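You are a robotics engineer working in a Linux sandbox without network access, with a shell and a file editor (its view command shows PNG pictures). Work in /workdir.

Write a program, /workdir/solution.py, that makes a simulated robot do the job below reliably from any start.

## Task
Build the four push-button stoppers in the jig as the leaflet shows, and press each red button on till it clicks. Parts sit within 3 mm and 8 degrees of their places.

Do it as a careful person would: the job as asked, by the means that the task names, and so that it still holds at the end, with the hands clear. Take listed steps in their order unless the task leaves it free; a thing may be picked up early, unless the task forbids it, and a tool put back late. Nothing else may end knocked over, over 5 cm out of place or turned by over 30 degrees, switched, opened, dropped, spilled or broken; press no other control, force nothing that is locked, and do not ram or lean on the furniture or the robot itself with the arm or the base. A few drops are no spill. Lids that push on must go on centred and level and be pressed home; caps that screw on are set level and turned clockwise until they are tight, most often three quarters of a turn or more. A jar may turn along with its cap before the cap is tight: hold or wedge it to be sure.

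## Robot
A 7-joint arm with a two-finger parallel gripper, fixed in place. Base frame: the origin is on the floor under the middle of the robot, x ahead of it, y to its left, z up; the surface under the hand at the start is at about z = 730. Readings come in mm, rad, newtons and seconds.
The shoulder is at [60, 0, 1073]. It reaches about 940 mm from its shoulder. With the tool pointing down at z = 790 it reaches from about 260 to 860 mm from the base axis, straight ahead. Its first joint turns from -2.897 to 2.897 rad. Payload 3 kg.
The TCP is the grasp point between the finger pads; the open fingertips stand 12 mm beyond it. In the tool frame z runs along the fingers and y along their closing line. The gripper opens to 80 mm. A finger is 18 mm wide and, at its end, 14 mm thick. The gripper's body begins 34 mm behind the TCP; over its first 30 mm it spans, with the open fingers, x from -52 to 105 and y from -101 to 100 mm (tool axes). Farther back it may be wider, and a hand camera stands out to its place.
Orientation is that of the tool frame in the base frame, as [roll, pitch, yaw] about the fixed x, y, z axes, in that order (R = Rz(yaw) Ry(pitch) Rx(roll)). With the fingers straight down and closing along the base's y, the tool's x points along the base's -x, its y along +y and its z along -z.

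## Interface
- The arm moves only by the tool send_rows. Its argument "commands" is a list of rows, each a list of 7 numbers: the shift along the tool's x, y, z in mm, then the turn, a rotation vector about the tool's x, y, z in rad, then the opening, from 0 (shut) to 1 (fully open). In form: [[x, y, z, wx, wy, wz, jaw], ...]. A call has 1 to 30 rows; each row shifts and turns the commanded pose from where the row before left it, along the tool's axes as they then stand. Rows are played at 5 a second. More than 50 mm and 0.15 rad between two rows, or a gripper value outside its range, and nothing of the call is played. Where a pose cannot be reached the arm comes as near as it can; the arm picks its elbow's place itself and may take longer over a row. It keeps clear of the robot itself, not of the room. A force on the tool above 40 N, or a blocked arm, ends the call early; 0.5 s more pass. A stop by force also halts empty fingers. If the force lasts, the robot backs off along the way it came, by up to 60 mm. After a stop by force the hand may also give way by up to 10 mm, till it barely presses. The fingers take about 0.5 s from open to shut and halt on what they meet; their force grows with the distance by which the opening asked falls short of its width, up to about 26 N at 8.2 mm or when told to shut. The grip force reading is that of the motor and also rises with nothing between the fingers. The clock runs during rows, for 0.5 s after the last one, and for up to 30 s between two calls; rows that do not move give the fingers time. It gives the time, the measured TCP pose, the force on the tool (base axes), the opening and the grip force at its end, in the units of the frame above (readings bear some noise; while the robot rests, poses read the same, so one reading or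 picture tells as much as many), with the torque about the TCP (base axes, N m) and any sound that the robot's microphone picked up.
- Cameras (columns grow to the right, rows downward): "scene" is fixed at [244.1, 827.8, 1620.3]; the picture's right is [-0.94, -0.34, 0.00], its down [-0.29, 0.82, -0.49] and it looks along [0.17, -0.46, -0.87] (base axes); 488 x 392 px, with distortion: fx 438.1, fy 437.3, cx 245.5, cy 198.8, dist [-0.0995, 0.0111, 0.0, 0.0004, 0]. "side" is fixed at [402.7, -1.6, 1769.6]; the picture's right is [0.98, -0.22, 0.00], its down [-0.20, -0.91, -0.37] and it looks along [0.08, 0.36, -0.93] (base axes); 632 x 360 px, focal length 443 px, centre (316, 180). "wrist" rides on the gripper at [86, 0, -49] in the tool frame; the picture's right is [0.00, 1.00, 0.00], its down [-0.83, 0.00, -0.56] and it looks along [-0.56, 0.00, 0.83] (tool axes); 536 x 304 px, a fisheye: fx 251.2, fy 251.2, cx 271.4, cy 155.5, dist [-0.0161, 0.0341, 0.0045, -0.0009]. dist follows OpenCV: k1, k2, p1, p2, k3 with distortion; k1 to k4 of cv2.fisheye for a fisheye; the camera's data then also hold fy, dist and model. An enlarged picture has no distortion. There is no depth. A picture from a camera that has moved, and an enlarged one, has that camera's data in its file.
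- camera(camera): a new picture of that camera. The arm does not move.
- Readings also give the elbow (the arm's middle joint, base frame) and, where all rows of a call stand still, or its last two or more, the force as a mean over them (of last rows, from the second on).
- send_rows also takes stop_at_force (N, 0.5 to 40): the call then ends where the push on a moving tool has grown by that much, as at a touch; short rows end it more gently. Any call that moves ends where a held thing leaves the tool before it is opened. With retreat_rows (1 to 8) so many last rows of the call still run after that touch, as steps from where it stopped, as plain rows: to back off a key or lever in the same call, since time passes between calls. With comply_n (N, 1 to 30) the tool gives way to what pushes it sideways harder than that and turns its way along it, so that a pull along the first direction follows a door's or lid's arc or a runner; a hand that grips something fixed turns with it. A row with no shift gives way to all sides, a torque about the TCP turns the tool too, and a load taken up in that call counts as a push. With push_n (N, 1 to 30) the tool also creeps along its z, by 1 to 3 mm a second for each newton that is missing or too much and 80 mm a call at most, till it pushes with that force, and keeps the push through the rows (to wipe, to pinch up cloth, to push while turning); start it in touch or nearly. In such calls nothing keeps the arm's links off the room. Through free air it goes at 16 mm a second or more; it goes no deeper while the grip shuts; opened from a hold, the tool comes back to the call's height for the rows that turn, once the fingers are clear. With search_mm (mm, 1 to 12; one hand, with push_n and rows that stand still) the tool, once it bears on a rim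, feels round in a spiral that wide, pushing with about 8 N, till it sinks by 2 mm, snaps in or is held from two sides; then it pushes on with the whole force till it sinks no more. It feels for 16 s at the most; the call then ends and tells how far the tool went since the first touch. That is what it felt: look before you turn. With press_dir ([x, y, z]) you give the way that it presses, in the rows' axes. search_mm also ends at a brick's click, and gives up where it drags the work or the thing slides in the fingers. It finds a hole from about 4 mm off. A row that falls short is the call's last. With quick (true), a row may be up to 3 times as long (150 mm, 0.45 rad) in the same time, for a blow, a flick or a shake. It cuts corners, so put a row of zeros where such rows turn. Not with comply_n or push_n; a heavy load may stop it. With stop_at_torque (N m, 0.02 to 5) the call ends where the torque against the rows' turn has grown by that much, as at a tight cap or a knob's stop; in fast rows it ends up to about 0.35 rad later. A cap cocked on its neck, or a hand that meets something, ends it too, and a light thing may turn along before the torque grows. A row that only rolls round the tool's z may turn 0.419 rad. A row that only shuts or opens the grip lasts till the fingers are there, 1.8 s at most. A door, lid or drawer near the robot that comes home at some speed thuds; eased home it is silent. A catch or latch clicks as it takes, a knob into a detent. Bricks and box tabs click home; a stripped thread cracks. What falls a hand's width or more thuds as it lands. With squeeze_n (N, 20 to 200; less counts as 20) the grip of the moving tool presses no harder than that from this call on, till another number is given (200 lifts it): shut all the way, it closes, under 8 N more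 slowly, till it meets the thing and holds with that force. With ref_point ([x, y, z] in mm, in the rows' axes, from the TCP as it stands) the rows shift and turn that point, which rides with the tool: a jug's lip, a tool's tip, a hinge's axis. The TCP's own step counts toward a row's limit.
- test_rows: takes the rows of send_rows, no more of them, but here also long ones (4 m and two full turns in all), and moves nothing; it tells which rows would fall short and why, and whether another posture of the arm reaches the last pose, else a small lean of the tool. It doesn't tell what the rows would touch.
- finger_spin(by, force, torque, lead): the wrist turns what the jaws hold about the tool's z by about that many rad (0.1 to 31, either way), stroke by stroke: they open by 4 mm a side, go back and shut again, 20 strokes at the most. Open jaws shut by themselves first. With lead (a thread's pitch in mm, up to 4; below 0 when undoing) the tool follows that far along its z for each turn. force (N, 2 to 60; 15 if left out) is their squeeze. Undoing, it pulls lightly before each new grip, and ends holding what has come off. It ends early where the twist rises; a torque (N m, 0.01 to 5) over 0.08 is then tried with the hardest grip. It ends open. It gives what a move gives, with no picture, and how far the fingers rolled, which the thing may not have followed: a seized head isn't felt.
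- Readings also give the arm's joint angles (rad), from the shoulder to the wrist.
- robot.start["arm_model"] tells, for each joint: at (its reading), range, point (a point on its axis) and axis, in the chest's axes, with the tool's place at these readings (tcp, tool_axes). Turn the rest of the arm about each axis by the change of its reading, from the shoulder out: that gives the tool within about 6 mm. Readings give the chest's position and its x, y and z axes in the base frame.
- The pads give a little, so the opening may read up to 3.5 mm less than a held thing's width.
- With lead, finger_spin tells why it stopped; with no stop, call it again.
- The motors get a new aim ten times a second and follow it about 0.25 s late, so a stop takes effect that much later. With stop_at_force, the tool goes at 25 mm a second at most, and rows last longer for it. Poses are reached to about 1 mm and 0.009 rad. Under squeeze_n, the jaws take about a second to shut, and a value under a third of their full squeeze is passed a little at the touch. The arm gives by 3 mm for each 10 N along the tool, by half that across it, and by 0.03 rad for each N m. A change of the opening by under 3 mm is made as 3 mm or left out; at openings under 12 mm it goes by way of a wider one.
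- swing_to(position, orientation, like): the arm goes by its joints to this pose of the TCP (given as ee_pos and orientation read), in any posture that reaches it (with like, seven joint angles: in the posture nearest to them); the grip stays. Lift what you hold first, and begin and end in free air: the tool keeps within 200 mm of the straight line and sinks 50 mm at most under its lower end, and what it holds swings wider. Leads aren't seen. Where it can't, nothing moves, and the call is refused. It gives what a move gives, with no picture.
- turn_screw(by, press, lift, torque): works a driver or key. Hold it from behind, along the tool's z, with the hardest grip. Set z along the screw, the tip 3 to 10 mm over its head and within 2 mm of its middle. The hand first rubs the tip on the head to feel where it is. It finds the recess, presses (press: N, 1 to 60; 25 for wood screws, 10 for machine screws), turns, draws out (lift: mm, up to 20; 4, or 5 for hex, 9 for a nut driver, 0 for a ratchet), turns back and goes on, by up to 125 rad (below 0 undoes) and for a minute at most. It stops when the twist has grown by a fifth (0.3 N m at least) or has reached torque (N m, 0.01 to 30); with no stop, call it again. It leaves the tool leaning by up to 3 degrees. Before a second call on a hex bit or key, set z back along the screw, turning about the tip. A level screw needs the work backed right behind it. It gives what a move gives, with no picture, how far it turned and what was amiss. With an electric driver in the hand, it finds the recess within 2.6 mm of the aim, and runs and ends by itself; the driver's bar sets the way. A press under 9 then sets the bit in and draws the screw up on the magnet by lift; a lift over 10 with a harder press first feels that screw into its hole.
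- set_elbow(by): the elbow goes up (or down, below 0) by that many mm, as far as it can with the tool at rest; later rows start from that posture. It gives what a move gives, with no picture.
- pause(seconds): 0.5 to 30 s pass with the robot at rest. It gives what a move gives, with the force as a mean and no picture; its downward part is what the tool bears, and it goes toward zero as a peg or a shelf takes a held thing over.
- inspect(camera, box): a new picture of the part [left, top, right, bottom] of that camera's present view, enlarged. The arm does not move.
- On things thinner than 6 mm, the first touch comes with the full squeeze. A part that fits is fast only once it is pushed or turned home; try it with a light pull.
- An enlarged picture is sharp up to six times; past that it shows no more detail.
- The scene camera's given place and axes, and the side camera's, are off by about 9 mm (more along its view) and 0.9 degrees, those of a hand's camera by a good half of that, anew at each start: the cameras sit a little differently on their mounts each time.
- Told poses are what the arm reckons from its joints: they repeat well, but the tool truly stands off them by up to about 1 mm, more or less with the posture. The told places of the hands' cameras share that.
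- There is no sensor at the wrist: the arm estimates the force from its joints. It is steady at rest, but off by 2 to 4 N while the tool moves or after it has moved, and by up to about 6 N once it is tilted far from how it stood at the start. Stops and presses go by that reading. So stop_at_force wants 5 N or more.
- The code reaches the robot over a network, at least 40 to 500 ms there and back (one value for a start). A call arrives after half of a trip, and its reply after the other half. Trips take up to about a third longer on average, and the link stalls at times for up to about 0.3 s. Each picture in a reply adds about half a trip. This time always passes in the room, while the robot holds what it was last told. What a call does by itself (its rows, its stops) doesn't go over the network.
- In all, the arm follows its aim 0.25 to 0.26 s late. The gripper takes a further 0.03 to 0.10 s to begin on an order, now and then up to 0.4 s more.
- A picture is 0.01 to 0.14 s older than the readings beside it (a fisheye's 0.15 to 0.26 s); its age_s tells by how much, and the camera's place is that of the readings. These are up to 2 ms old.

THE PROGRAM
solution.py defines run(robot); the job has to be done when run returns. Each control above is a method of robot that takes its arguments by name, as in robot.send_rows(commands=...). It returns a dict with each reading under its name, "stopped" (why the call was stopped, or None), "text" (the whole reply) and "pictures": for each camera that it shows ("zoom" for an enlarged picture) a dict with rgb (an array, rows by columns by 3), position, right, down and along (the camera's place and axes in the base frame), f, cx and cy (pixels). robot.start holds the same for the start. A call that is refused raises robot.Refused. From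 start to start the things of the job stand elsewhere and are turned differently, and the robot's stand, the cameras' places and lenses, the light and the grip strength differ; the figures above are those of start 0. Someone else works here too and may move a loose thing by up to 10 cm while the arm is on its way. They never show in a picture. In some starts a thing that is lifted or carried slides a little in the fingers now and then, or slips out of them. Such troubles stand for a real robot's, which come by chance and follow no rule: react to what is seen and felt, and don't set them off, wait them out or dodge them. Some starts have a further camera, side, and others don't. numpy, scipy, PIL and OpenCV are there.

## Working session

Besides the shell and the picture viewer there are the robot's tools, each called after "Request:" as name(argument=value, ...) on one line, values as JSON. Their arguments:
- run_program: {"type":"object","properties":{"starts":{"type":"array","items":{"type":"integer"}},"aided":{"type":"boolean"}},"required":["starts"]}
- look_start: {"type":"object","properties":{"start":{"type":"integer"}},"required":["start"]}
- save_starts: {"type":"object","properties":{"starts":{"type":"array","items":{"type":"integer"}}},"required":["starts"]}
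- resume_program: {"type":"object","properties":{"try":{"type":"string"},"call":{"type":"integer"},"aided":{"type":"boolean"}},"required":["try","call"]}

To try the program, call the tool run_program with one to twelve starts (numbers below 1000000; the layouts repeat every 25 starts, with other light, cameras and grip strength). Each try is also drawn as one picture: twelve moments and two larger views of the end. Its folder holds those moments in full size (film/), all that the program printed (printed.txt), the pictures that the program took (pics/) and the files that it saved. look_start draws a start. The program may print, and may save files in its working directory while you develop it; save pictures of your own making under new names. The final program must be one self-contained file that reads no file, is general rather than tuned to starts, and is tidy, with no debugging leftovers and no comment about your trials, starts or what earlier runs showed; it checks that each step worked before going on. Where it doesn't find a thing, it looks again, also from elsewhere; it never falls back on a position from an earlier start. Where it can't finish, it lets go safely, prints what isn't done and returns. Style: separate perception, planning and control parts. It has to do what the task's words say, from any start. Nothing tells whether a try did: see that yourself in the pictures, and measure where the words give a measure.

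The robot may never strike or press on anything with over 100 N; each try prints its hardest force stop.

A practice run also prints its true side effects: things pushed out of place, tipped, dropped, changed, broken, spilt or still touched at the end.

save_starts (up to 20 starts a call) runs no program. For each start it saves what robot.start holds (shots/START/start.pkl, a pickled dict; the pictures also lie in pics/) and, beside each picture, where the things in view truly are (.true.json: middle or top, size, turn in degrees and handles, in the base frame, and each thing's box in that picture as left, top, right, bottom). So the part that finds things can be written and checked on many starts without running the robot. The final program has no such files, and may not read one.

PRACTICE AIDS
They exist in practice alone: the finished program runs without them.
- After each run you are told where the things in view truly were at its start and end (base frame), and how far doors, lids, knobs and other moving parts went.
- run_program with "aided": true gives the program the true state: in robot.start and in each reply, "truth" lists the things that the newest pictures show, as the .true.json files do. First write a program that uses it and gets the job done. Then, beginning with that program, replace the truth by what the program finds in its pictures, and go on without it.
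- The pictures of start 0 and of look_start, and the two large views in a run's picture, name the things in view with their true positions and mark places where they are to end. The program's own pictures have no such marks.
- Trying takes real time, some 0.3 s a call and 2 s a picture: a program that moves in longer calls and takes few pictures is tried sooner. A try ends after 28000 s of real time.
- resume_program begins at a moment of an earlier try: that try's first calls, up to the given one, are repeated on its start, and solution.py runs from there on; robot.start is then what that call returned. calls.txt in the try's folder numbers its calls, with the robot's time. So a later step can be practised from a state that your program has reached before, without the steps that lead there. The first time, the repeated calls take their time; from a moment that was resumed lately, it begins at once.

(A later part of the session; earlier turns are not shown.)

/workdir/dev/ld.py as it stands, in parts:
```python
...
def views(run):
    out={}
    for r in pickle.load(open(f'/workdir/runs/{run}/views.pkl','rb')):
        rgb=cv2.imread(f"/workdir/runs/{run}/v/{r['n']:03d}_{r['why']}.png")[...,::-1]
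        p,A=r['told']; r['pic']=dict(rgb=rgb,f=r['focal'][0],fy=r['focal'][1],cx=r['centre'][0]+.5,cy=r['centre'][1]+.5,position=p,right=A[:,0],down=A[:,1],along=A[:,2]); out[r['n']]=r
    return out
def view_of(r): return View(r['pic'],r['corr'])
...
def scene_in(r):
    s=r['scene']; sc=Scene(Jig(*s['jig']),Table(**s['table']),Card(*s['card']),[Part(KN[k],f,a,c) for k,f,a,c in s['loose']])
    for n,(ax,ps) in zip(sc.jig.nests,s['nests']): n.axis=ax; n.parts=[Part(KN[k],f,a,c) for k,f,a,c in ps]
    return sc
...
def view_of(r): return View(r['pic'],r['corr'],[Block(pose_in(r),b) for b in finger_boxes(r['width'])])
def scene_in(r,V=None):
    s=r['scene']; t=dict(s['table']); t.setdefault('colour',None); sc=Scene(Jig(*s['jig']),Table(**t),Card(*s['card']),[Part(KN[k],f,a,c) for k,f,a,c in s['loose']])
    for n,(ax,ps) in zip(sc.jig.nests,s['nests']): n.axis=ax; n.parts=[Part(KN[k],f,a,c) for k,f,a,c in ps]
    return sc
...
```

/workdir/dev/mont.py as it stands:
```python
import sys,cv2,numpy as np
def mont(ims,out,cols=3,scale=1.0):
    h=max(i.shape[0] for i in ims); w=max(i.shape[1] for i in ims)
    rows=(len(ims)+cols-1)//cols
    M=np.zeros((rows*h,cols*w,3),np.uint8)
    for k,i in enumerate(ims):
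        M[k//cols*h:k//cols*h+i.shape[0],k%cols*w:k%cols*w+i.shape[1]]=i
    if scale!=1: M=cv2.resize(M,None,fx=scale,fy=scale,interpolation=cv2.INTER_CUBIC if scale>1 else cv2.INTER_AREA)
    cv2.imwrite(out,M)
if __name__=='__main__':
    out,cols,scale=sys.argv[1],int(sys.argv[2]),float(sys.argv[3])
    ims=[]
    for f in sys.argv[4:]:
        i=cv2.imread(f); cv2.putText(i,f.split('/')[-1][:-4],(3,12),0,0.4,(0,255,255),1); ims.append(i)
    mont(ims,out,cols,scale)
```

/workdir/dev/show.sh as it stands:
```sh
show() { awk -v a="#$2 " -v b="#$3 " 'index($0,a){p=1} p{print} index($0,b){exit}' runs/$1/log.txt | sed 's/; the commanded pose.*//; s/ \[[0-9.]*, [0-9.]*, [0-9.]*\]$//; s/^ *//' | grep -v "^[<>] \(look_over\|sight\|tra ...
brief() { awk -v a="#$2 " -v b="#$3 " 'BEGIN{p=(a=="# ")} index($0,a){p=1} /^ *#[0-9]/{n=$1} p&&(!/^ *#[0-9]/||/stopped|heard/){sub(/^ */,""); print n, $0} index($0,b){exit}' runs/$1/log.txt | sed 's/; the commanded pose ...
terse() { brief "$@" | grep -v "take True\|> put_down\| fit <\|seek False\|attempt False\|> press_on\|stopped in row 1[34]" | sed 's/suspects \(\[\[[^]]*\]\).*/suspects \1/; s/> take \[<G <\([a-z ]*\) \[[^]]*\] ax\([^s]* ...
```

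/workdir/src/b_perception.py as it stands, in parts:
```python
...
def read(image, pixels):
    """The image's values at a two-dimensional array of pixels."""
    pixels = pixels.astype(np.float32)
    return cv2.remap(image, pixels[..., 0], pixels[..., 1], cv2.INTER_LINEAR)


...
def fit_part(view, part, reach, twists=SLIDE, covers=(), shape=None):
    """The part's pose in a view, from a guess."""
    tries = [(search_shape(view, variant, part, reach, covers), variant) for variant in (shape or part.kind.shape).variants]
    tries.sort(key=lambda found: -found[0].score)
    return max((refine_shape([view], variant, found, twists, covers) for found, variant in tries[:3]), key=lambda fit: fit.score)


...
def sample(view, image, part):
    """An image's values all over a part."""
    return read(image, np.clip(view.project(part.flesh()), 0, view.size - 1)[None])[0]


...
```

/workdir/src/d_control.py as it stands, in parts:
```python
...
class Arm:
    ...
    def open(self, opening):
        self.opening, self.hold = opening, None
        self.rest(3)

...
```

Request:
run_program(starts=[0,3,5,8], aided=true)

```text
start 0: the program ran to its end; ended at 2564 s after 921 calls; force stops 2, the hardest at 45 N; side effects: none; picture: runs/019_start0/film.png
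truly, at the start (base frame, mm): valve stem middle [357.0, 590.0, 758.0], turned -42.0 degrees; valve seal middle [430.0, 669.0, 734.0], turned -120.0 degrees; cream stopper body middle [813.0, 130.0, 749.0], turned -165.0 degrees; button spring middle [258.0, 310.0, 737.0], turned -58.0 degrees; valve stem middle [296.0, 657.0, 758.0], turned 26.0 degrees; valve seal middle [459.0, 531.0, 734.0], turned -71.0 degrees; black stopper body middle [721.0, 66.0, 749.0], turned 72.0 degrees; button spring middle [664.0, 178.0, 737.0], turned -172.0 degrees; valve stem middle [444.0, 290.0, 758.0], turned 174.0 degrees; valve seal middle [198.0, 479.0, 734.0], turned 156.0 degrees; black stopper body middle [632.0, 339.0, 749.0], turned 25.0 degrees; button spring middle [351.0, 342.0, 737.0], turned -41.0 degrees; valve stem middle [282.0, 424.0, 758.0], turned 54.0 degrees; valve seal middle [138.0, 543.0, 734.0], turned -73.0 degrees; cream stopper body middle [546.0, 62.0, 749.0], turned 38.0 degrees; button spring middle [464.0, 105.0, 737.0], turned 72.0 degrees
truly, at the end (base frame, mm): valve stem middle [454.0, 390.0, 768.0], turned 153.0 degrees; valve seal middle [430.0, 669.0, 734.0], turned -120.0 degrees; cream stopper body middle [813.0, 130.0, 749.0], turned -165.0 degrees; button spring middle [454.0, 390.0, 782.0], turned -88.0 degrees; valve stem middle [296.0, 657.0, 758.0], turned 26.0 degrees; valve seal middle [401.0, 443.0, 749.0], turned 2.0 degrees; black stopper body middle [721.0, 66.0, 749.0], turned 72.0 degrees; button spring middle [664.0, 178.0, 737.0], turned -172.0 degrees; valve stem middle [393.0, 233.0, 740.0], turned 139.0 degrees; valve seal middle [455.0, 390.0, 749.0], turned 120.0 degrees; black stopper body middle [454.0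, 390.0, 772.0], turned 156.0 degrees; button spring middle [402.0, 443.0, 782.0], turned -41.0 degrees; valve stem middle [401.0, 444.0, 768.0], turned 150.0 degrees; valve seal middle [138.0, 543.0, 734.0], turned -73.0 degrees; cream stopper body middle [401.0, 444.0, 772.0], turned 39.0 degrees; button spring middle [464.0, 105.0, 737.0], turned 72.0 degrees
Not done: nest A button (no button could be picked up); nest B button (no button could be picked up)

start 3: the program ran to its end; ended at 1023 s after 523 calls; force stops 0; side effects: st seal0 on the floor; picture: runs/019_start3/film.png
truly, at the start (base frame, mm): valve stem middle [445.0, -132.0, 758.0], turned -5.0 degrees; valve seal middle [524.0, -116.0, 734.0], turned 12.0 degrees; cream stopper body middle [712.0, -240.0, 749.0], turned 45.0 degrees; button spring middle [525.0, 44.0, 737.0], turned -37.0 degrees; valve stem middle [715.0, -125.0, 758.0], turned 72.0 degrees; valve seal middle [454.0, 45.0, 734.0], turned 45.0 degrees; black stopper body middle [419.0, -356.0, 749.0], turned 82.0 degrees; button spring middle [489.0, -402.0, 737.0], turned 100.0 degrees; valve stem middle [672.0, 71.0, 758.0], turned 32.0 degrees; valve seal middle [502.0, -243.0, 734.0], turned 161.0 degrees; black stopper body middle [506.0, -605.0, 749.0], turned -64.0 degrees; button spring middle [710.0, -304.0, 737.0], turned -55.0 degrees; valve stem middle [699.0, 174.0, 758.0], turned 53.0 degrees; valve seal middle [574.0, 119.0, 734.0], turned -83.0 degrees; cream stopper body middle [775.0, -530.0, 749.0], turned -72.0 degrees; button spring middle [500.0, -351.0, 737.0], turned 72.0 degrees
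truly, at the end (base frame, mm): valve stem middle [598.0, -196.0, 768.0], turned 126.0 degrees; valve seal middle [87.0, 393.0, 4.0], turned 97.0 degrees; cream stopper body middle [598.0, -121.0, 772.0], turned 39.0 degrees; button spring middle [599.0, -121.0, 782.0], turned -14.0 degrees; valve stem middle [598.0, -121.0, 768.0], turned 150.0 degrees; valve seal middle [597.0, -196.0, 749.0], turned 41.0 degrees; black stopper body middle [599.0, -196.0, 772.0], turned -39.0 degrees; button spring middle [489.0, -402.0, 737.0], turned 100.0 degrees; valve stem middle [672.0, 71.0, 758.0], turned 32.0 degrees; valve seal middle [597.0, -122.0, 749.0], turned 166.0 degrees; black stopper body middle [506.0, -605.0, 749.0], turned -64.0 degrees; button spring middle [598.0, -196.0, 782.0], turned 153.0 degrees; valve stem middle [699.0, 174.0, 758.0], turned 53.0 degrees; valve seal middle [574.0, 119.0, 734.0], turned -83.0 degrees; cream stopper body middle [775.0, -530.0, 749.0], turned -72.0 degrees; button spring middle [500.0, -351.0, 737.0], turned 72.0 degrees
Not done: (experiment ok)

start 5: the program ran to its end; ended at 654 s after 373 calls; force stops 0; side effects: st button1 on the floor; picture: runs/019_start5/film.png
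truly, at the start (base frame, mm): valve stem middle [422.0, 291.0, 758.0], turned -7.0 degrees; valve seal middle [409.0, 211.0, 734.0], turned -23.0 degrees; cream stopper body middle [693.0, -23.0, 749.0], turned -58.0 degrees; button spring middle [547.0, 239.0, 737.0], turned 159.0 degrees; valve stem middle [194.0, 523.0, 758.0], turned -29.0 degrees; valve seal middle [283.0, 346.0, 734.0], turned -86.0 degrees; black stopper body middle [594.0, 63.0, 749.0], turned 87.0 degrees; button spring middle [410.0, 444.0, 737.0], turned -160.0 degrees; valve stem middle [324.0, 492.0, 758.0], turned -88.0 degrees; valve seal middle [614.0, 488.0, 734.0], turned 110.0 degrees; black stopper body middle [768.0, 183.0, 749.0], turned 161.0 degrees; button spring middle [522.0, 172.0, 737.0], turned 114.0 degrees; valve stem middle [365.0, 379.0, 758.0], turned 0.0 degrees; valve seal middle [330.0, 306.0, 734.0], turned -114.0 degrees; cream stopper body middle [842.0, 229.0, 749.0], turned 175.0 degrees; button spring middle [830.0, 39.0, 737.0], turned 158.0 degrees
truly, at the end (base frame, mm): valve seal middle [561.0, 355.0, 749.0], turned -23.0 degrees; cream stopper body middle [508.0, 409.0, 772.0], turned -55.0 degrees; button spring middle [562.0, 355.0, 782.0], turned 112.0 degrees; valve stem middle [194.0, 523.0, 758.0], turned -29.0 degrees; valve seal middle [283.0, 346.0, 734.0], turned -86.0 degrees; black stopper body middle [594.0, 63.0, 749.0], turned 87.0 degrees; valve stem middle [562.0, 356.0, 768.0], turned -90.0 degrees; valve seal middle [508.0, 409.0, 749.0], turned 109.0 degrees; black stopper body middle [562.0, 355.0, 772.0], turned 157.0 degrees; button spring middle [522.0, 172.0, 737.0], turned 114.0 degrees; valve stem middle [409.0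, 384.0, 740.0], turned 86.0 degrees; valve seal middle [330.0, 306.0, 734.0], turned -114.0 degrees; cream stopper body middle [842.0, 229.0, 749.0], turned 175.0 degrees; button spring middle [830.0, 39.0, 737.0], turned 158.0 degrees; push button middle [508.0, 409.0, 798.0], turned -15.0 degrees; push button middle [12.0, 557.0, 17.0], turned -53.0 degrees
Not done: (experiment ok)

start 8: the program ran to its end; ended at 1543 s after 686 calls; force stops 6, the hardest at 45 N; side effects: none; picture: runs/019_start8/film.png
truly, at the start (base frame, mm): valve stem middle [146.0, 524.0, 758.0], turned -48.0 degrees; valve seal middle [255.0, 237.0, 734.0], turned -12.0 degrees; cream stopper body middle [542.0, 37.0, 749.0], turned -128.0 degrees; button spring middle [325.0, 200.0, 737.0], turned -174.0 degrees; valve stem middle [553.0, 349.0, 758.0], turned 172.0 degrees; valve seal middle [513.0, 403.0, 734.0], turned 82.0 degrees; black stopper body middle [623.0, -49.0, 749.0], turned 86.0 degrees; button spring middle [369.0, 132.0, 737.0], turned -12.0 degrees; valve stem middle [245.0, 380.0, 758.0], turned 139.0 degrees; valve seal middle [286.0, 528.0, 734.0], turned -88.0 degrees; black stopper body middle [396.0, 275.0, 749.0], turned -146.0 degrees; button spring middle [152.0, 352.0, 737.0], turned -94.0 degrees; valve stem middle [282.0, 642.0, 758.0], turned 104.0 degrees; valve seal middle [688.0, 163.0, 734.0], turned -56.0 degrees; cream stopper body middle [766.0, 61.0, 749.0], turned -30.0 degrees; button spring middle [636.0, 305.0, 737.0], turned -67.0 degrees
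truly, at the end (base frame, mm): valve stem middle [146.0, 524.0, 758.0], turned -48.0 degrees; valve seal middle [452.0, 328.0, 790.0], turned 37.0 degrees; cream stopper body middle [402.0, 374.0, 772.0], turned -132.0 degrees; button spring middle [402.0, 373.0, 782.0], turned 141.0 degrees; valve stem middle [402.0, 374.0, 768.0], turned 120.0 degrees; valve seal middle [402.0, 374.0, 749.0], turned 111.0 degrees; black stopper body middle [623.0, -49.0, 749.0], turned 86.0 degrees; button spring middle [369.0, 132.0, 737.0], turned -12.0 degrees; valve stem middle [250.0, 212.0, 740.0], turned 167.0 degrees; valve seal middle [456.0, 319.0, 749.0], turned -86.0 degrees; black stopper body middle [455.0, 321.0, 773.0], turned -147.0 degrees; button spring middle [152.0, 352.0, 737.0], turned -94.0 degrees; valve stem middle [456.0, 320.0, 768.0], turned 104.0 degrees; valve seal middle [688.0, 163.0, 734.0], turned -56.0 degrees; cream stopper body middle [766.0, 61.0, 749.0], turned -30.0 degrees; button spring middle [527.0, 380.0, 737.0], turned 114.0 degrees
Not done: nest B spring (it would not go in)
```

```bash
cd /workdir; cat >> dev/show.sh <<'E'
story() { terse "$@" | grep "INJ\|take \|fallen\|put_down\|Trouble\|Lost\|insert False\|confirm\|search\|stopped\|> add\|< add\|check_hold False" | grep -v "set_elbow" | sed 's/ TRUE\(\[[^]]*\]\).*/ T\1/; s/{.stop_at_force.: \([0-9]*\)}/sf\1/' ; }
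E
. dev/show.sh; for s in 3 5; do echo == $s; story 019_start$s "" 9999 130 | grep -v "take [a-z ]*  s"; done
```

```text
== 3
#50 INJ drop carry stem at [-113.6, -0.48, 120.29]
#58 < confirm False
#66 fallen None 
#72 fallen None 
#78 fallen <stem [580.2, -145.1, 756.3] ax[0.72, 0.7, -0.03] s0.84> T[-0.3, -0.3, -0.3]
#78 take stem [0.72, 0.7, -0.03]  s0.84 (600,-125,766) y44 l-52> o30 r4.0>]
#97 fallen <stem [601.9, -6.1, 730.4] ax s0.85> T[0.1, 0.1, -0.4]
#128 INJ drop carry stem at [-38.0, -0.02, 120.59]
#136 < confirm False
#144 fallen None 
#150 fallen <stem [610.7, -192.3, 759.4] ax[0.91, 0.21, -0.35] s0.85> T[-0.3, 0.3, -0.6]
#150 take stem [0.91, 0.21, -0.35]  s0.85 (631,-187,760) y11 l-35> o30 r5.3>]
#172 fallen <stem [472.1, -216.4, 730.4] ax s0.85> T[-0.1, 0.4, -0.4]
#200 INJ drop carry seal at [-111.99, 0.52, 96.49]
#208 < confirm False
#216 fallen None 
#222 fallen None 
#228 fallen <seal [592.7, -187.8, 734.3] ax[-0.02, -0.2, 0.98] s0.71> 
#259 INJ drop carry seal at [-37.84, -75.62, 95.99]
#270 fallen <seal [501.3, -183.2, 730.4] ax s0.79> T[-0.3, 0.2, -0.9]
#296 INJ drop carry cream body at [-111.9, -0.28, 112.09]
#310 INJ drop carry black body at [-36.77, -37.92, 111.29]
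#318 < confirm False
#326 fallen <black body [521.5, -203.4, 750.1] ax[-0.59, -0.78, 0.21] s0.80> T[-0.4, 0.3, -0.1]
#326 take black body [-0.59, -0.78, 0.21]  s0.80 (504,-225,756) y51 l25> o68 r8.4>]
#349 fallen <black body [482.1, -223.7, 730.4] ax s0.78> T[-0.1, -0.3, -0.4]
#383 INJ drop nest spring at [-112.79, 1.32, 74.49]
#397 INJ drop carry spring at [-37.66, 19.58, 96.19]
#405 < confirm False
#413 fallen <spring [704.1, -238.4, 730.4] ax s0.81> T[-0.1, 0.4, -0.2]
#441 INJ drop carry button at [-130.91, -57.74, 96.09]
#452 fallen <button [505.8, -108.5, 730.4] ax s0.94> 
#484 INJ drop carry button at [-36.42, 39.18, 99.69]
#492 < confirm False
#500 fallen <button [670.7, -189.7, 730.4] ax s0.95> 
#516 t1012.9 n8 sf6 [600.3, -196.1, 810.7] F [-0.5, 1.6, 2.0] w 33.0 20.7 stopped in row 8
== 5
#53 INJ drop carry stem at [-105.5, -41.11, 116.44]
#64 fallen <stem [456.8, 371.8, 747.8] ax[-0.93, 0.29, -0.23] s0.82> T[-0.7, 0.2, -1.5]
#64 take stem [-0.93, 0.29, -0.23]  s0.82 (425,381,746) y-17 l0> o21 r4.4>]
#85 fallen <stem [418.7, 338.8, 747.5] ax[0.29, -0.93, -0.21] s0.79> T[-0.9, 1.4, -1.7]
#85 take stem [0.29, -0.93, -0.21]  s0.79 (426,312,746) y108 l25> o30 r17.5>]
#108 fallen <stem [436.6, 324.9, 730.2] ax s0.83> T[-0.6, 1.1, -0.2]
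#136 INJ drop carry stem at [-37.91, -56.7, 119.04]
#147 fallen <stem [484.5, 324.2, 747.2] ax[-0.39, 0.9, -0.2] s0.84> T[0.3, 0.6, -1.5]
#183 INJ drop nest seal at [-114.68, 0.48, 40.34]
#201 INJ drop nest seal at [-38.31, -0.55, 60.04]
#220 INJ drop nest cream body at [-113.83, 0.47, 81.04]
#241 INJ drop nest black body at [-37.81, 0.08, 61.94]
#249 < take False
#259 INJ drop carry spring at [-113.97, 0.62, 96.24]
#267 < confirm False
#275 fallen <spring [447.2, 424.0, 740.7] ax[-0.03, -0.03, 1.0] s0.81> T[-1.0, 0.2, -0.5]
#275 take spring [-0.03, -0.03, 1.0]  s0.81 (446,423,758) y3 l0> o34 r6.0>]
#306 INJ drop nest spring at [-38.31, 0.72, 73.34]
#320 INJ drop carry button at [-114.18, 0.4, 99.64]
#328 < confirm False
```

```bash
cd /workdir; . dev/show.sh; for s in 0; do echo == $s; story 019_start$s "" 9999 130 | grep -v "take [a-z ]*  s" | grep -v "fallen None" | cut -c1-125; done
```

```text
== 0
#51 INJ drop nest stem at [-113.68, 0.78, 73.13]
#59 < confirm False
#90 fallen <stem [408.6, 587.6, 730.1] ax s0.83> T[0.4, -0.6, -0.1]
#90 < take False
#107 t214.8 n7 sf7 [402.5, 445.1, 793.5] F [-0.3, 1.0, 5.9] w 10.8 25.7 stopped in row 3: the force on the t
#109 < check_hold False
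#110 < insert False
#122 fallen <stem [312.1, 404.7, 746.8] ax[0.35, 0.94, -0.02] s0.82> T[0.1, 0.1, -1.1]
#127 < confirm False
#127 take stem [0.35, 0.94, -0.02]  s0.82 (320,426,749) y248 l25> o30 r8.1>]
#147 fallen <stem [282.6, 412.0, 730.1] ax s0.82> T[0.4, 0.0, -0.1]
#165 t331.3 n7 sf7 [402.1, 443.8, 792.7] F [-1.9, -1.8, 7.4] w 10.8 25.6 stopped in row 2: the force on the 
#167 < check_hold False
#168 < insert False
#189 fallen <stem [398.3, 453.6, 758.7] ax[-0.37, 0.9, -0.25] s0.81> T[-0.0, -0.7, -0.8]
#194 < confirm False
#194 take stem [-0.37, 0.9, -0.25]  s0.81 (388,478,762) y113 l-52> o30 r8.2>]
#216 fallen <stem [336.7, 544.7, 730.1] ax s0.83> T[0.3, 0.3, -0.1]
#246 INJ drop carry stem at [-25.19, -15.98, 117.83]
#254 < confirm False
#262 fallen <stem [315.1, 405.9, 746.8] ax[0.62, 0.78, -0.02] s0.77> T[0.4, -0.7, -1.1]
#262 take stem [0.62, 0.78, -0.02]  s0.77 (329,424,757) y228 l15> o30 r7.7>]
#282 fallen <stem [289.2, 405.0, 730.1] ax s0.83> T[-0.2, -0.0, -0.1]
#313 INJ drop carry seal at [-112.77, -0.28, 95.83]
#321 < confirm False
#329 fallen <seal [472.9, 496.3, 730.1] ax s0.74> T[0.1, -0.3, -0.6]
#358 INJ drop carry seal at [-38.8, 0.24, 95.43]
#366 < confirm False
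#374 fallen <seal [424.2, 354.6, 739.1] ax[-0.4, -0.39, 0.83] s0.79> T[0.6, 0.2, -0.9]
#374 take seal [-0.4, -0.39, 0.83]  s0.79 (422,352,754) y44 l0> o48 r2.5>]
#393 fallen <seal [331.3, 280.8, 730.1] ax s0.76> T[-0.3, 0.2, -0.6]
#423 INJ drop carry cream body at [-53.57, -25.74, 112.03]
#434 fallen <cream body [413.2, 331.6, 750.8] ax[-0.86, -0.46, 0.2] s0.73> T[0.2, 0.1, -0.7]
#434 take cream body [-0.86, -0.46, 0.2]  s0.73 (393,320,756) y28 l0> o68 r8.4>]
#454 fallen <cream body [327.0, 267.2, 730.1] ax s0.73> T[0.0, -0.2, -0.1]
#486 INJ drop carry black body at [-37.95, 1.37, 112.43]
#494 < confirm False
#502 fallen <black body [617.9, 416.6, 730.1] ax s0.76> T[0.1, -0.6, -0.1]
#532 INJ drop nest spring at [-113.33, -0.56, 74.53]
#540 < take False
#548 INJ drop carry spring at [-36.96, 0.1, 97.33]
#556 < confirm False
#564 fallen <spring [418.4, 374.2, 740.2] ax[-0.04, 0.01, 1.0] s0.78> T[-0.2, -0.2, -0.0]
#564 take spring [-0.04, 0.01, 1.0]  s0.78 (417,374,757) y41 l15> o34 r3.8>]
#566 < take False
#566 take spring [-0.04, 0.01, 1.0]  s0.82 (415,372,757) y36 l15> o34 r4.0>]
#585 fallen <spring [372.0, 324.1, 730.1] ax s0.84> T[0.0, -1.1, 0.1]
#617 INJ drop carry button at [-95.17, 24.56, 97.73]
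#625 < confirm False
#633 fallen <button [477.6, 436.8, 757.2] ax[-0.63, -0.78, 0.01] s0.85> 
#633 take button [-0.63, -0.78, 0.01]  s0.85 (475,434,768) y51 l15> o43 r1.6>]
#643 fallen <button [477.4, 436.7, 757.0] ax[-0.61, -0.79, 0.01] s0.78> 
#643 < take False
#643 take button [-0.61, -0.79, 0.01]  s0.78 (475,433,768) y51 l15> o43 r1.5>]
#653 fallen <button [477.5, 436.8, 757.2] ax[-0.62, -0.79, 0.0] s0.79> 
#653 < take False
#653 take button [-0.62, -0.79, 0.0]  s0.79 (475,434,768) y51 l15> o43 r1.6>]
#664 fallen <button [477.7, 436.6, 757.2] ax[-0.63, -0.78, 0.01] s0.89> 
#664 < take False
#664 take button [-0.63, -0.78, 0.01]  s0.89 (475,433,768) y51 l15> o43 r1.7>]
#674 fallen <button [477.5, 436.8, 757.2] ax[-0.62, -0.78, 0.01] s0.84> 
#674 < take False
#674 take button [-0.62, -0.78, 0.01]  s0.84 (475,434,768) y51 l15> o43 r1.6>]
#684 fallen <button [477.5, 436.6, 756.9] ax[-0.62, -0.78, 0.01] s0.84> 
#684 < take False
#684 take button [-0.62, -0.78, 0.01]  s0.84 (475,433,768) y51 l15> o43 r1.4>]
#694 fallen <button [477.6, 436.5, 757.2] ax[-0.63, -0.78, 0.01] s0.86> 
#694 < take False
#694 take button [-0.63, -0.78, 0.01]  s0.86 (475,433,768) y51 l15> o43 r1.7>]
#705 fallen <button [477.5, 436.6, 757.1] ax[-0.62, -0.78, 0.0] s0.86> 
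#705 < take False
#705 take button [-0.62, -0.78, 0.0]  s0.86 (475,433,768) y51 l15> o43 r1.5>]
#716 fallen <button [477.6, 436.5, 757.2] ax[-0.63, -0.78, 0.01] s0.86> 
#716 < take False
#716 take button [-0.63, -0.78, 0.01]  s0.86 (475,433,768) y51 l15> o43 r1.6>]
#726 fallen <button [477.6, 436.7, 757.1] ax[-0.62, -0.78, 0.0] s0.85> 
#726 < take False
#726 take button [-0.62, -0.78, 0.0]  s0.85 (475,434,768) y51 l15> o43 r1.6>]
#736 fallen <button [477.6, 436.8, 756.9] ax[-0.62, -0.78, 0.01] s0.84> 
#736 < take False
#736 take button [-0.62, -0.78, 0.01]  s0.84 (475,434,767) y51 l15> o43 r1.5>]
#746 fallen <button [477.5, 436.7, 757.1] ax[-0.62, -0.78, 0.01] s0.80> 
#746 < take False
#746 take button [-0.62, -0.78, 0.01]  s0.80 (475,434,768) y51 l15> o43 r1.5>]
#756 fallen <button [477.3, 436.8, 756.9] ax[-0.62, -0.78, 0.0] s0.84> 
#756 < take False
#756 take button [-0.62, -0.78, 0.0]  s0.84 (475,434,767) y51 l15> o43 r1.2>]
#767 fallen <button [477.3, 436.9, 757.1] ax[-0.62, -0.78, -0.0] s0.87> 
#767 < take False
#767 take button [-0.62, -0.78, -0.0]  s0.87 (475,434,768) y51 l15> o43 r1.3>]
#777 fallen <button [477.7, 436.6, 756.9] ax[-0.62, -0.78, 0.0] s0.85> 
#777 < take False
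#777 ! fetch Lost('no button could be picked up')
#777 ! attempt Lost('no button could be picked up')
#777 < add no button could be picked up
#777 take button [-0.62, -0.78, 0.0]  s0.85 (475,433,767) y51 l15> o43 r1.5>]
#787 fallen <button [477.6, 436.8, 757.3] ax[-0.63, -0.78, 0.01] s0.85> 
#787 < take False
#787 take button [-0.63, -0.78, 0.01]  s0.85 (475,434,768) y51 l15> o43 r1.7>]
#797 fallen <button [477.3, 436.8, 756.9] ax[-0.62, -0.79, 0.01] s0.83> 
#797 < take False
#797 take button [-0.62, -0.79, 0.01]  s0.83 (475,434,768) y51 l15> o43 r1.3>]
#807 fallen <button [477.4, 436.8, 757.2] ax[-0.62, -0.78, 0.0] s0.82> 
#807 < take False
#807 take button [-0.62, -0.78, 0.0]  s0.82 (475,434,768) y51 l15> o43 r1.5>]
#817 fallen <button [477.6, 436.8, 757.2] ax[-0.62, -0.78, 0.0] s0.83> 
#817 < take False
#817 take button [-0.62, -0.78, 0.0]  s0.83 (475,434,768) y51 l15> o43 r1.6>]
#827 fallen <button [477.5, 436.7, 757.2] ax[-0.63, -0.78, 0.01] s0.87> 
#827 < take False
#827 take button [-0.63, -0.78, 0.01]  s0.87 (475,434,768) y51 l15> o43 r1.6>]
#838 fallen <button [477.7, 436.3, 756.9] ax[-0.63, -0.78, 0.0] s0.87> 
#838 < take False
#838 take button [-0.63, -0.78, 0.0]  s0.87 (475,433,768) y51 l15> o43 r1.6>]
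#848 fallen <button [477.5, 436.8, 756.7] ax[-0.62, -0.79, 0.0] s0.79> 
#848 < take False
#848 take button [-0.62, -0.79, 0.0]  s0.79 (475,434,767) y51 l15> o43 r1.4>]
#858 fallen <button [477.3, 436.7, 756.9] ax[-0.62, -0.78, 0.01] s0.83> 
#858 < take False
#858 take button [-0.62, -0.78, 0.01]  s0.83 (475,433,767) y51 l15> o43 r1.2>]
#868 fallen <button [477.3, 436.9, 756.8] ax[-0.62, -0.79, 0.01] s0.82> 
#868 < take False
#868 take button [-0.62, -0.79, 0.01]  s0.82 (475,434,767) y51 l15> o43 r1.2>]
#879 fallen <button [477.5, 436.5, 756.9] ax[-0.63, -0.78, 0.01] s0.90> 
#879 < take False
#879 take button [-0.63, -0.78, 0.01]  s0.90 (475,433,768) y51 l15> o43 r1.4>]
#889 fallen <button [477.6, 436.7, 757.0] ax[-0.63, -0.78, 0.01] s0.83> 
#889 < take False
#889 take button [-0.63, -0.78, 0.01]  s0.83 (475,434,768) y51 l15> o43 r1.5>]
#899 fallen <button [477.4, 436.8, 757.1] ax[-0.62, -0.78, 0.01] s0.80> 
#899 < take False
#899 take button [-0.62, -0.78, 0.01]  s0.80 (475,434,768) y51 l15> o43 r1.5>]
#909 fallen <button [477.7, 436.6, 757.0] ax[-0.63, -0.78, 0.01] s0.85> 
#909 < take False
#909 take button [-0.63, -0.78, 0.01]  s0.85 (475,433,768) y51 l15> o43 r1.6>]
#920 fallen <button [477.4, 436.7, 757.1] ax[-0.62, -0.78, -0.0] s0.87> 
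#920 < take False
#920 ! fetch Lost('no button could be picked up')
#920 ! attempt Lost('no button could be picked up')
#920 < add no button could be picked up
```

```bash
cd /workdir; . dev/show.sh; for s in 8; do echo == $s; story 019_start$s "" 9999 130 | grep -v "take [a-z ]*  s" | grep -v "fallen None" | cut -c1-125 | head -60; done
```

```text
== 8
#50 INJ drop carry stem at [-77.29, 25.3, 117.38]
#69 fallen <stem [449.8, 309.7, 758.3] ax[0.52, 0.83, -0.21] s0.50> 
#69 take stem [0.52, 0.83, -0.21]  s0.50 (466,337,763) y58 l-52> o30 r2.1>]
#85 fallen <stem [494.8, 376.9, 746.4] ax[0.72, 0.7, -0.03] s0.85> T[0.2, 0.6, -0.5]
#85 < take False
#85 take stem [0.72, 0.7, -0.03]  s0.85 (514,396,756) y226 l0> o30 r5.7>]
#105 fallen <stem [391.2, 481.9, 747.0] ax[0.43, 0.88, -0.22] s0.86> T[-0.3, -0.5, -0.9]
#105 take stem [0.43, 0.88, -0.22]  s0.86 (403,506,753) y246 l35> o30 r9.0>]
#128 fallen <stem [393.6, 512.0, 729.8] ax s0.81> T[0.4, -0.0, 0.2]
#159 INJ drop carry stem at [-37.23, -0.01, 119.68]
#167 < confirm False
#219 INJ drop nest seal at [-111.91, -1.3, 74.68]
#234 INJ drop carry seal at [-45.61, -18.94, 94.78]
#242 < confirm False
#300 INJ drop nest cream body at [-112.33, 1.25, 69.18]
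#318 INJ drop nest black body at [-37.52, 0.28, 61.88]
#328 t750.7 n16 sf9 [325.7, 199.5, 773.4] F [-1.0, -0.9, 2.7] w 34.1 0.0 stopped in row 12: the force on the
#338 fallen <spring [327.2, 200.1, 731.4] ax[-0.23, -0.32, 0.92] s0.65> T[-0.7, 2.1, -0.6]
#338 < take False
#338 take spring [-0.23, -0.32, 0.92]  s0.65 (325,197,743) y67 l0> o34 r30.0>]
#342 t787.1 n16 sf9 [324.6, 196.9, 773.6] F [1.1, -1.4, 0.1] w 34.1 0.0 stopped in row 11
#351 fallen <spring [325.2, 199.5, 729.8] ax s0.70> T[-0.2, 0.5, 0.4]
#351 < take False
#355 t819.5 n16 sf9 [321.2, 199.1, 770.3] F [-2.1, -1.3, -0.5] w 33.6 0.0 stopped in row 12
#364 fallen <spring [325.2, 199.5, 729.8] ax s0.83> T[-0.2, 0.5, 0.4]
#364 < take False
#378 INJ drop nest spring at [-113.18, 0.97, 76.58]
#395 INJ drop carry spring at [-36.81, 0.84, 97.68]
#403 < confirm False
#411 fallen <spring [562.9, 334.8, 729.8] ax s0.86> T[0.1, 0.2, 0.4]
#424 t967.4 n2  [455.6, 321.5, 817.4] F [-0.1, -0.3, 5.8] w 15.6 18.8 stopped in row 2: the force on the tool passed its limi
#426 t970.1 n6 sf7 [456.1, 321.3, 817.3] F [-0.7, -0.1, 5.8] w 15.7 19.0 stopped in row 3
#428 < check_hold False
#429 < insert False
#441 fallen <spring [514.8, 391.9, 729.8] ax s0.84> T[0.2, 0.1, 0.4]
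#446 < confirm False
#461 t1058.6 n6 sf7 [455.6, 321.5, 816.1] F [-1.1, 0.4, 5.6] w 15.7 19.5 stopped in row 3
#468 t1070.7 n6 sf7 [455.9, 321.6, 816.2] F [-1.0, 0.5, 6.6] w 15.7 19.7 stopped in row 3
#475 t1082.9 n6 sf7 [454.8, 320.8, 815.7] F [-1.1, -0.4, 5.6] w 15.7 19.3 stopped in row 3
#476 < insert False
#488 fallen <spring [516.6, 393.2, 729.8] ax s0.85> T[0.4, -0.2, 0.4]
#493 < confirm False
#508 t1168.1 n2  [458.1, 321.9, 818.0] F [-0.6, -1.0, 3.1] w 15.7 19.3 stopped in row 2: the force on the tool passed its lim
#511 t1172.2 n7 sf7 [457.2, 323.0, 816.3] F [-0.8, -0.1, 7.4] w 15.7 18.6 stopped in row 3
#518 t1184.2 n6 sf7 [457.2, 322.2, 815.6] F [-1.8, -0.7, 8.0] w 15.7 18.6 stopped in row 3: the force on the
#525 t1196.8 n6 sf7 [456.4, 322.0, 815.8] F [-2.2, 0.6, 11.2] w 15.7 18.7 stopped in row 3: the force on the
#526 < insert False
#538 fallen <spring [528.5, 378.7, 729.8] ax s0.83> T[0.5, 0.3, 0.4]
#543 < confirm False
#561 t1275.2 n6 sf7 [458.0, 321.8, 816.4] F [-0.7, -0.9, 5.6] w 15.7 18.8 stopped in row 4
#568 t1287.2 n6 sf7 [456.0, 321.3, 816.0] F [-1.1, -1.1, 8.2] w 15.7 18.5 stopped in row 3: the force on the
#575 t1299.2 n6 sf7 [454.9, 321.2, 815.8] F [-1.5, -1.1, 8.7] w 15.7 18.6 stopped in row 3
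#576 < insert False
#588 fallen <spring [526.9, 379.9, 729.8] ax s0.86> T[0.1, 0.1, 0.4]
#593 < confirm False
#608 t1377.7 n6 sf7 [456.4, 321.2, 816.7] F [-0.1, -1.0, 6.6] w 15.6 17.8 stopped in row 3
#615 t1390.2 n6 sf7 [456.5, 321.2, 816.4] F [-1.3, -0.8, 5.3] w 15.6 18.1 stopped in row 3
#622 t1402.6 n6 sf7 [455.9, 321.0, 816.1] F [-1.2, -0.3, 6.8] w 15.8 18.9 stopped in row 3
#623 < insert False
#635 fallen <spring [527.4, 379.5, 729.8] ax s0.81> T[-0.4, 0.5, 0.4]
```

```bash
cd /workdir; . dev/show.sh; show 019_start8 234 268 150 | head -50; ls runs/019_start8/v | awk -F_ '$1>230 && $1<430' | tr '\n' ' '
```

```text
#234 t562.7 n9  [435.4, 312.2, 824.6] F [-0.1, -0.9, -0.3] w 39.8 0.0
INJ drop carry seal at [-45.61, -18.94, 94.78]
#235 t563.8 n1  [435.4, 312.0, 824.5] F [-1.8, -0.5, -0.9] w 39.8 0.0
#236 t565.2 n3  [435.4, 312.0, 824.5] F [-1.7, -0.4, -0.8] w 36.8 0.1
! travel Dropped('the seal left the fingers')
! insert Dropped('the seal left the fingers')
#237 t566.5 n2  [435.6, 312.0, 832.2] F [-0.1, -0.2, -0.7] w 36.8 0.0
> confirm [B, seal]
#238 t568.2 n3  [435.5, 312.0, 832.1] F [-0.2, -0.3, -0.5] w 69.8 0.1
#239 t569.4 n2  [454.9, 319.6, 831.4] F [-0.7, -0.5, 0.2] w 69.8 0.0
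#240 inspect
fit <seal [451.7, 317.2, 743.8] ax s0.36> moved [-2.66, -3.16, 0.0]  
fit <stem [454.4, 320.2, 739.8] ax s0.60> moved [0.01, -0.16, 0.0] tip TRUE[-0.4, -0.2, 0.2]
#241 t572.2 n6  [453.8, 319.7, 832.1] F [-1.0, -0.9, 0.1] w 69.8 0.1
#242 inspect
fit <seal [454.4, 318.4, 743.8] ax s0.28> moved [0.05, -1.81, 0.0]  
fit <stem [454.2, 320.1, 739.8] ax s0.53> moved [-0.13, -0.03, 0.0] tip TRUE[-0.2, -0.1, 0.2]
< confirm False
> miss [seal, [435.4, 312.0, 824.5]]
> seek [seal, [435.4, 312.0, 824.5]]
#243 t574.9 n6  [421.2, 297.8, 959.4] F [-1.1, 0.0, 0.0] w 79.8 0.1
#244 inspect
suspects [[489.19, 258.58, 745.77], [388.32, 364.64, 743.97], [445.49, 302.32, 743.0], [544.0, 204.57, 743.81]]
> study [seal, [489.19, 258.58, 745.77]]
#245 t586.0 n20  [504.5, 259.3, 845.4] F [0.1, -2.2, -0.2] w 79.8 0.0
#246 t587.2 n1  [504.0, 259.3, 845.7] F [0.1, -2.6, 0.2] w 79.8 0.0
#247 inspect
#248 t593.1 n22  [476.3, 251.1, 845.9] F [0.1, -1.4, 0.0] w 79.8 0.1
#249 t594.2 n1  [476.2, 251.1, 845.9] F [0.1, -1.0, -0.2] w 79.8 0.2
#250 inspect
fallen None 
< study False
> study [seal, [388.32, 364.64, 743.97]]
#251 t602.4 n12  [393.0, 349.4, 843.8] F [-1.0, -0.2, -0.1] w 79.8 0.1
#252 t603.5 n1  [392.9, 349.4, 843.8] F [-0.9, -0.1, -0.1] w 79.8 0.0
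#253 inspect
#254 t608.8 n18  [374.0, 368.9, 843.6] F [-0.7, -0.4, -0.2] w 79.8 0.2
#255 t609.8 n1  [374.1, 369.0, 843.7] F [-0.7, -0.5, -0.1] w 79.8 0.0
#256 inspect
fallen None 
< study False
> study [seal, [445.49, 302.32, 743.0]]
#257 t618.5 n16  [447.3, 287.2, 842.6] F [-0.9, -0.5, 1.0] w 79.8 0.1
#258 t619.6 n1  [447.3, 287.2, 842.5] F [-0.9, -0.5, 1.0] w 79.8 0.0
#259 inspect
#260 t624.7 n18  [431.7, 307.5, 842.9] F [0.9, -0.9, -0.1] w 79.8 0.0
#261 t625.8 n1  [431.7, 307.5, 842.9] F [0.9, -0.9, 0.1] w 79.8 0.0
#262 inspect
fallen None 
< study False
240_confirm.png 242_confirm.png 244_look_over.png 247_study.png 250_study.png 253_study.png 256_study.png 259_study.png 262_study.png 264_look_over.png 275_check_hold.png 285_confirm.png 287_look_over.png 296_check_hold.png 306_confirm.png 308_look_over.png 316_check_hold.png 324_confirm.png 326_look_over.png 332_look_over.png 335_study.png 338_study.png 340_look_over.png 345_look_over.png 348_study.png 351_study.png 353_look_over.png 358_look_over.png 361_study.png 364_study.png 366_look_over.png 374_check_hold.png 384_confirm.png 386_look_over.png 401_confirm.png 403_confirm.png 405_look_over.png 408_study.png 411_study.png 413_look_over.png 421_check_hold.png 428_check_hold.png 
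```

```bash
cd /workdir; python3 dev/mont.py /tmp/m.png 3 0.8 runs/019_start8/v/{240_confirm,244_look_over,326_look_over,335_study,403_confirm}.png runs/019_start0/v/633_study.png; . dev/show.sh; show 019_start0 633 637 170
```

```text
#633 inspect
fallen <button [477.6, 436.8, 757.2] ax[-0.63, -0.78, 0.01] s0.85> 
< study True
< seek True
< attempt False
> attempt [A, button]
> fetch [button, A]
> take [<G <button [477.6, 436.8, 757.2] ax[-0.63, -0.78, 0.01] s0.85> <P [475.4, 434.1, 768.3] y51 l15> o43 r1.6>]
#634 t1324.0 n14  [475.2, 433.6, 832.5] F [0.5, 3.8, 1.1] w 43.0 0.0
#635 inspect
fit <button [478.2, 436.3, 757.2] ax[-0.63, -0.78, 0.01] s0.97> moved [0.6, -0.48, 0.0]  
> miss [button, [472.25, 430.16, 757.27]]
> seek [button, [472.25, 430.16, 757.27]]
#636 t1326.3 n6  [444.4, 402.9, 960.4] F [1.7, 3.0, 0.0] w 79.9 0.1
#637 inspect
```

View /tmp/m.png

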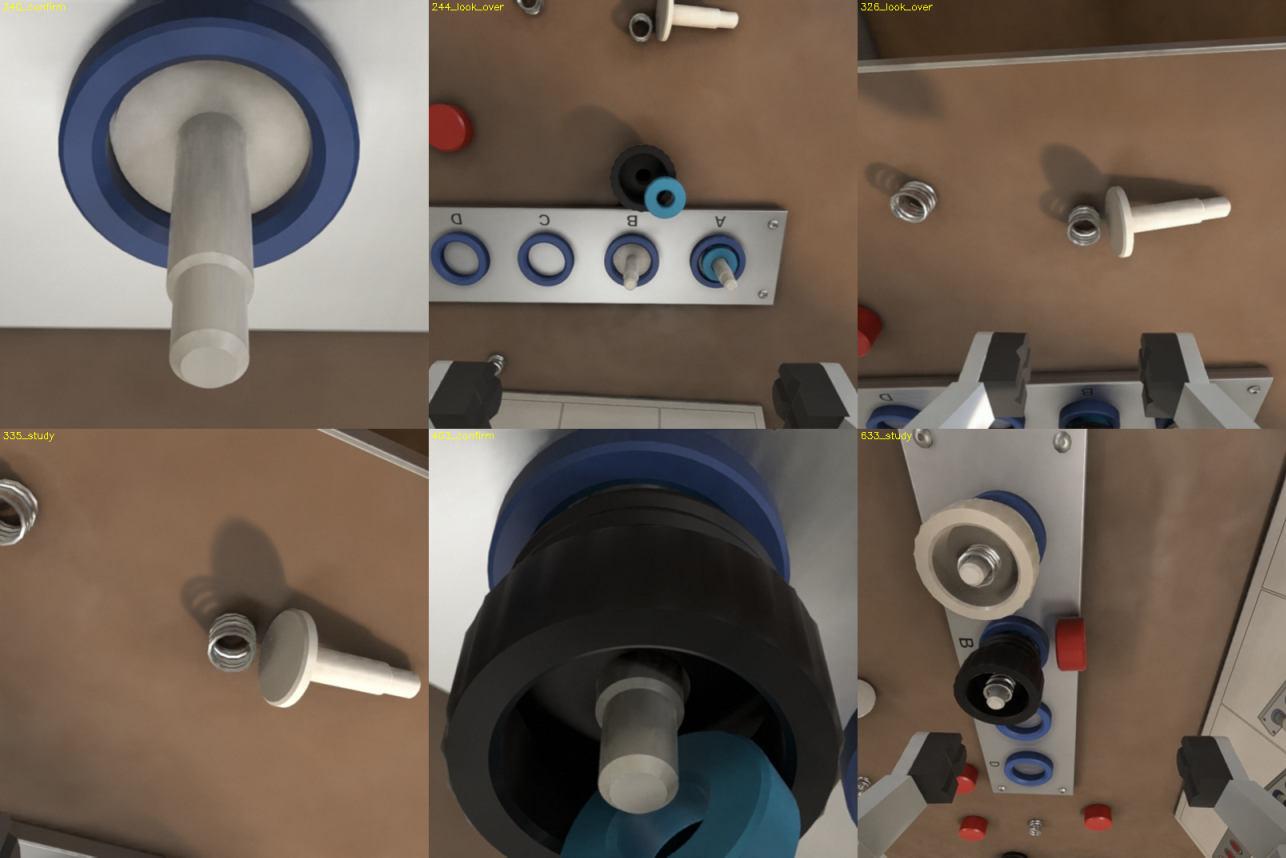

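```bash
cd /workdir; . dev/show.sh; terse 019_start0 51 80 170 | head -12; cat > /tmp/t1.py <<'E'
exec(open('/workdir/dev/ld.py').read())
V=views('019_start0'); r=V[635]; v=view_of(r); sc=scene_in(r)
p=[p for p in sc.loose if p.astray][0]; seen=fit_part(v,p,6,covers=sc.jig.nests)
ex=sample(v,v.log,seen)-sc.table.colour
print(seen.score,np.median(abs(ex[:,2]-ex[:,0]-.2)),np.percentile(ex@seen.kind.tint,80))
print([ (t['name'],t['centre']) for t in V[61]['truth'] if 'stem' in t['name']])
E
python3 /tmp/t1.py; python3 dev/mont.py /tmp/m.png 3 0.8 runs/019_start0/v/{635_look_over,057_confirm,061_look_over}.png
```

```text
#51 INJ drop nest stem at [-113.68, 0.78, 73.13]
#53 ! insert Dropped('the stem left the fingers')
#59 < confirm False
#59 > miss [stem, [401.2, 445.3, 803.3]]
#61 suspects [[399.08, 430.32, 760.41]
#67 fallen None 
#67 < study False
#74 fallen None 
#74 < study False
0.9692307692307692 0.080359265 -0.18407533168792725
[('valve stem', [357.0, 590.0, 758.0]), ('valve stem', [296.0, 657.0, 758.0]), ('valve stem', [444.0, 290.0, 758.0]), ('valve stem', [387.0, 474.0, 752.0])]
```

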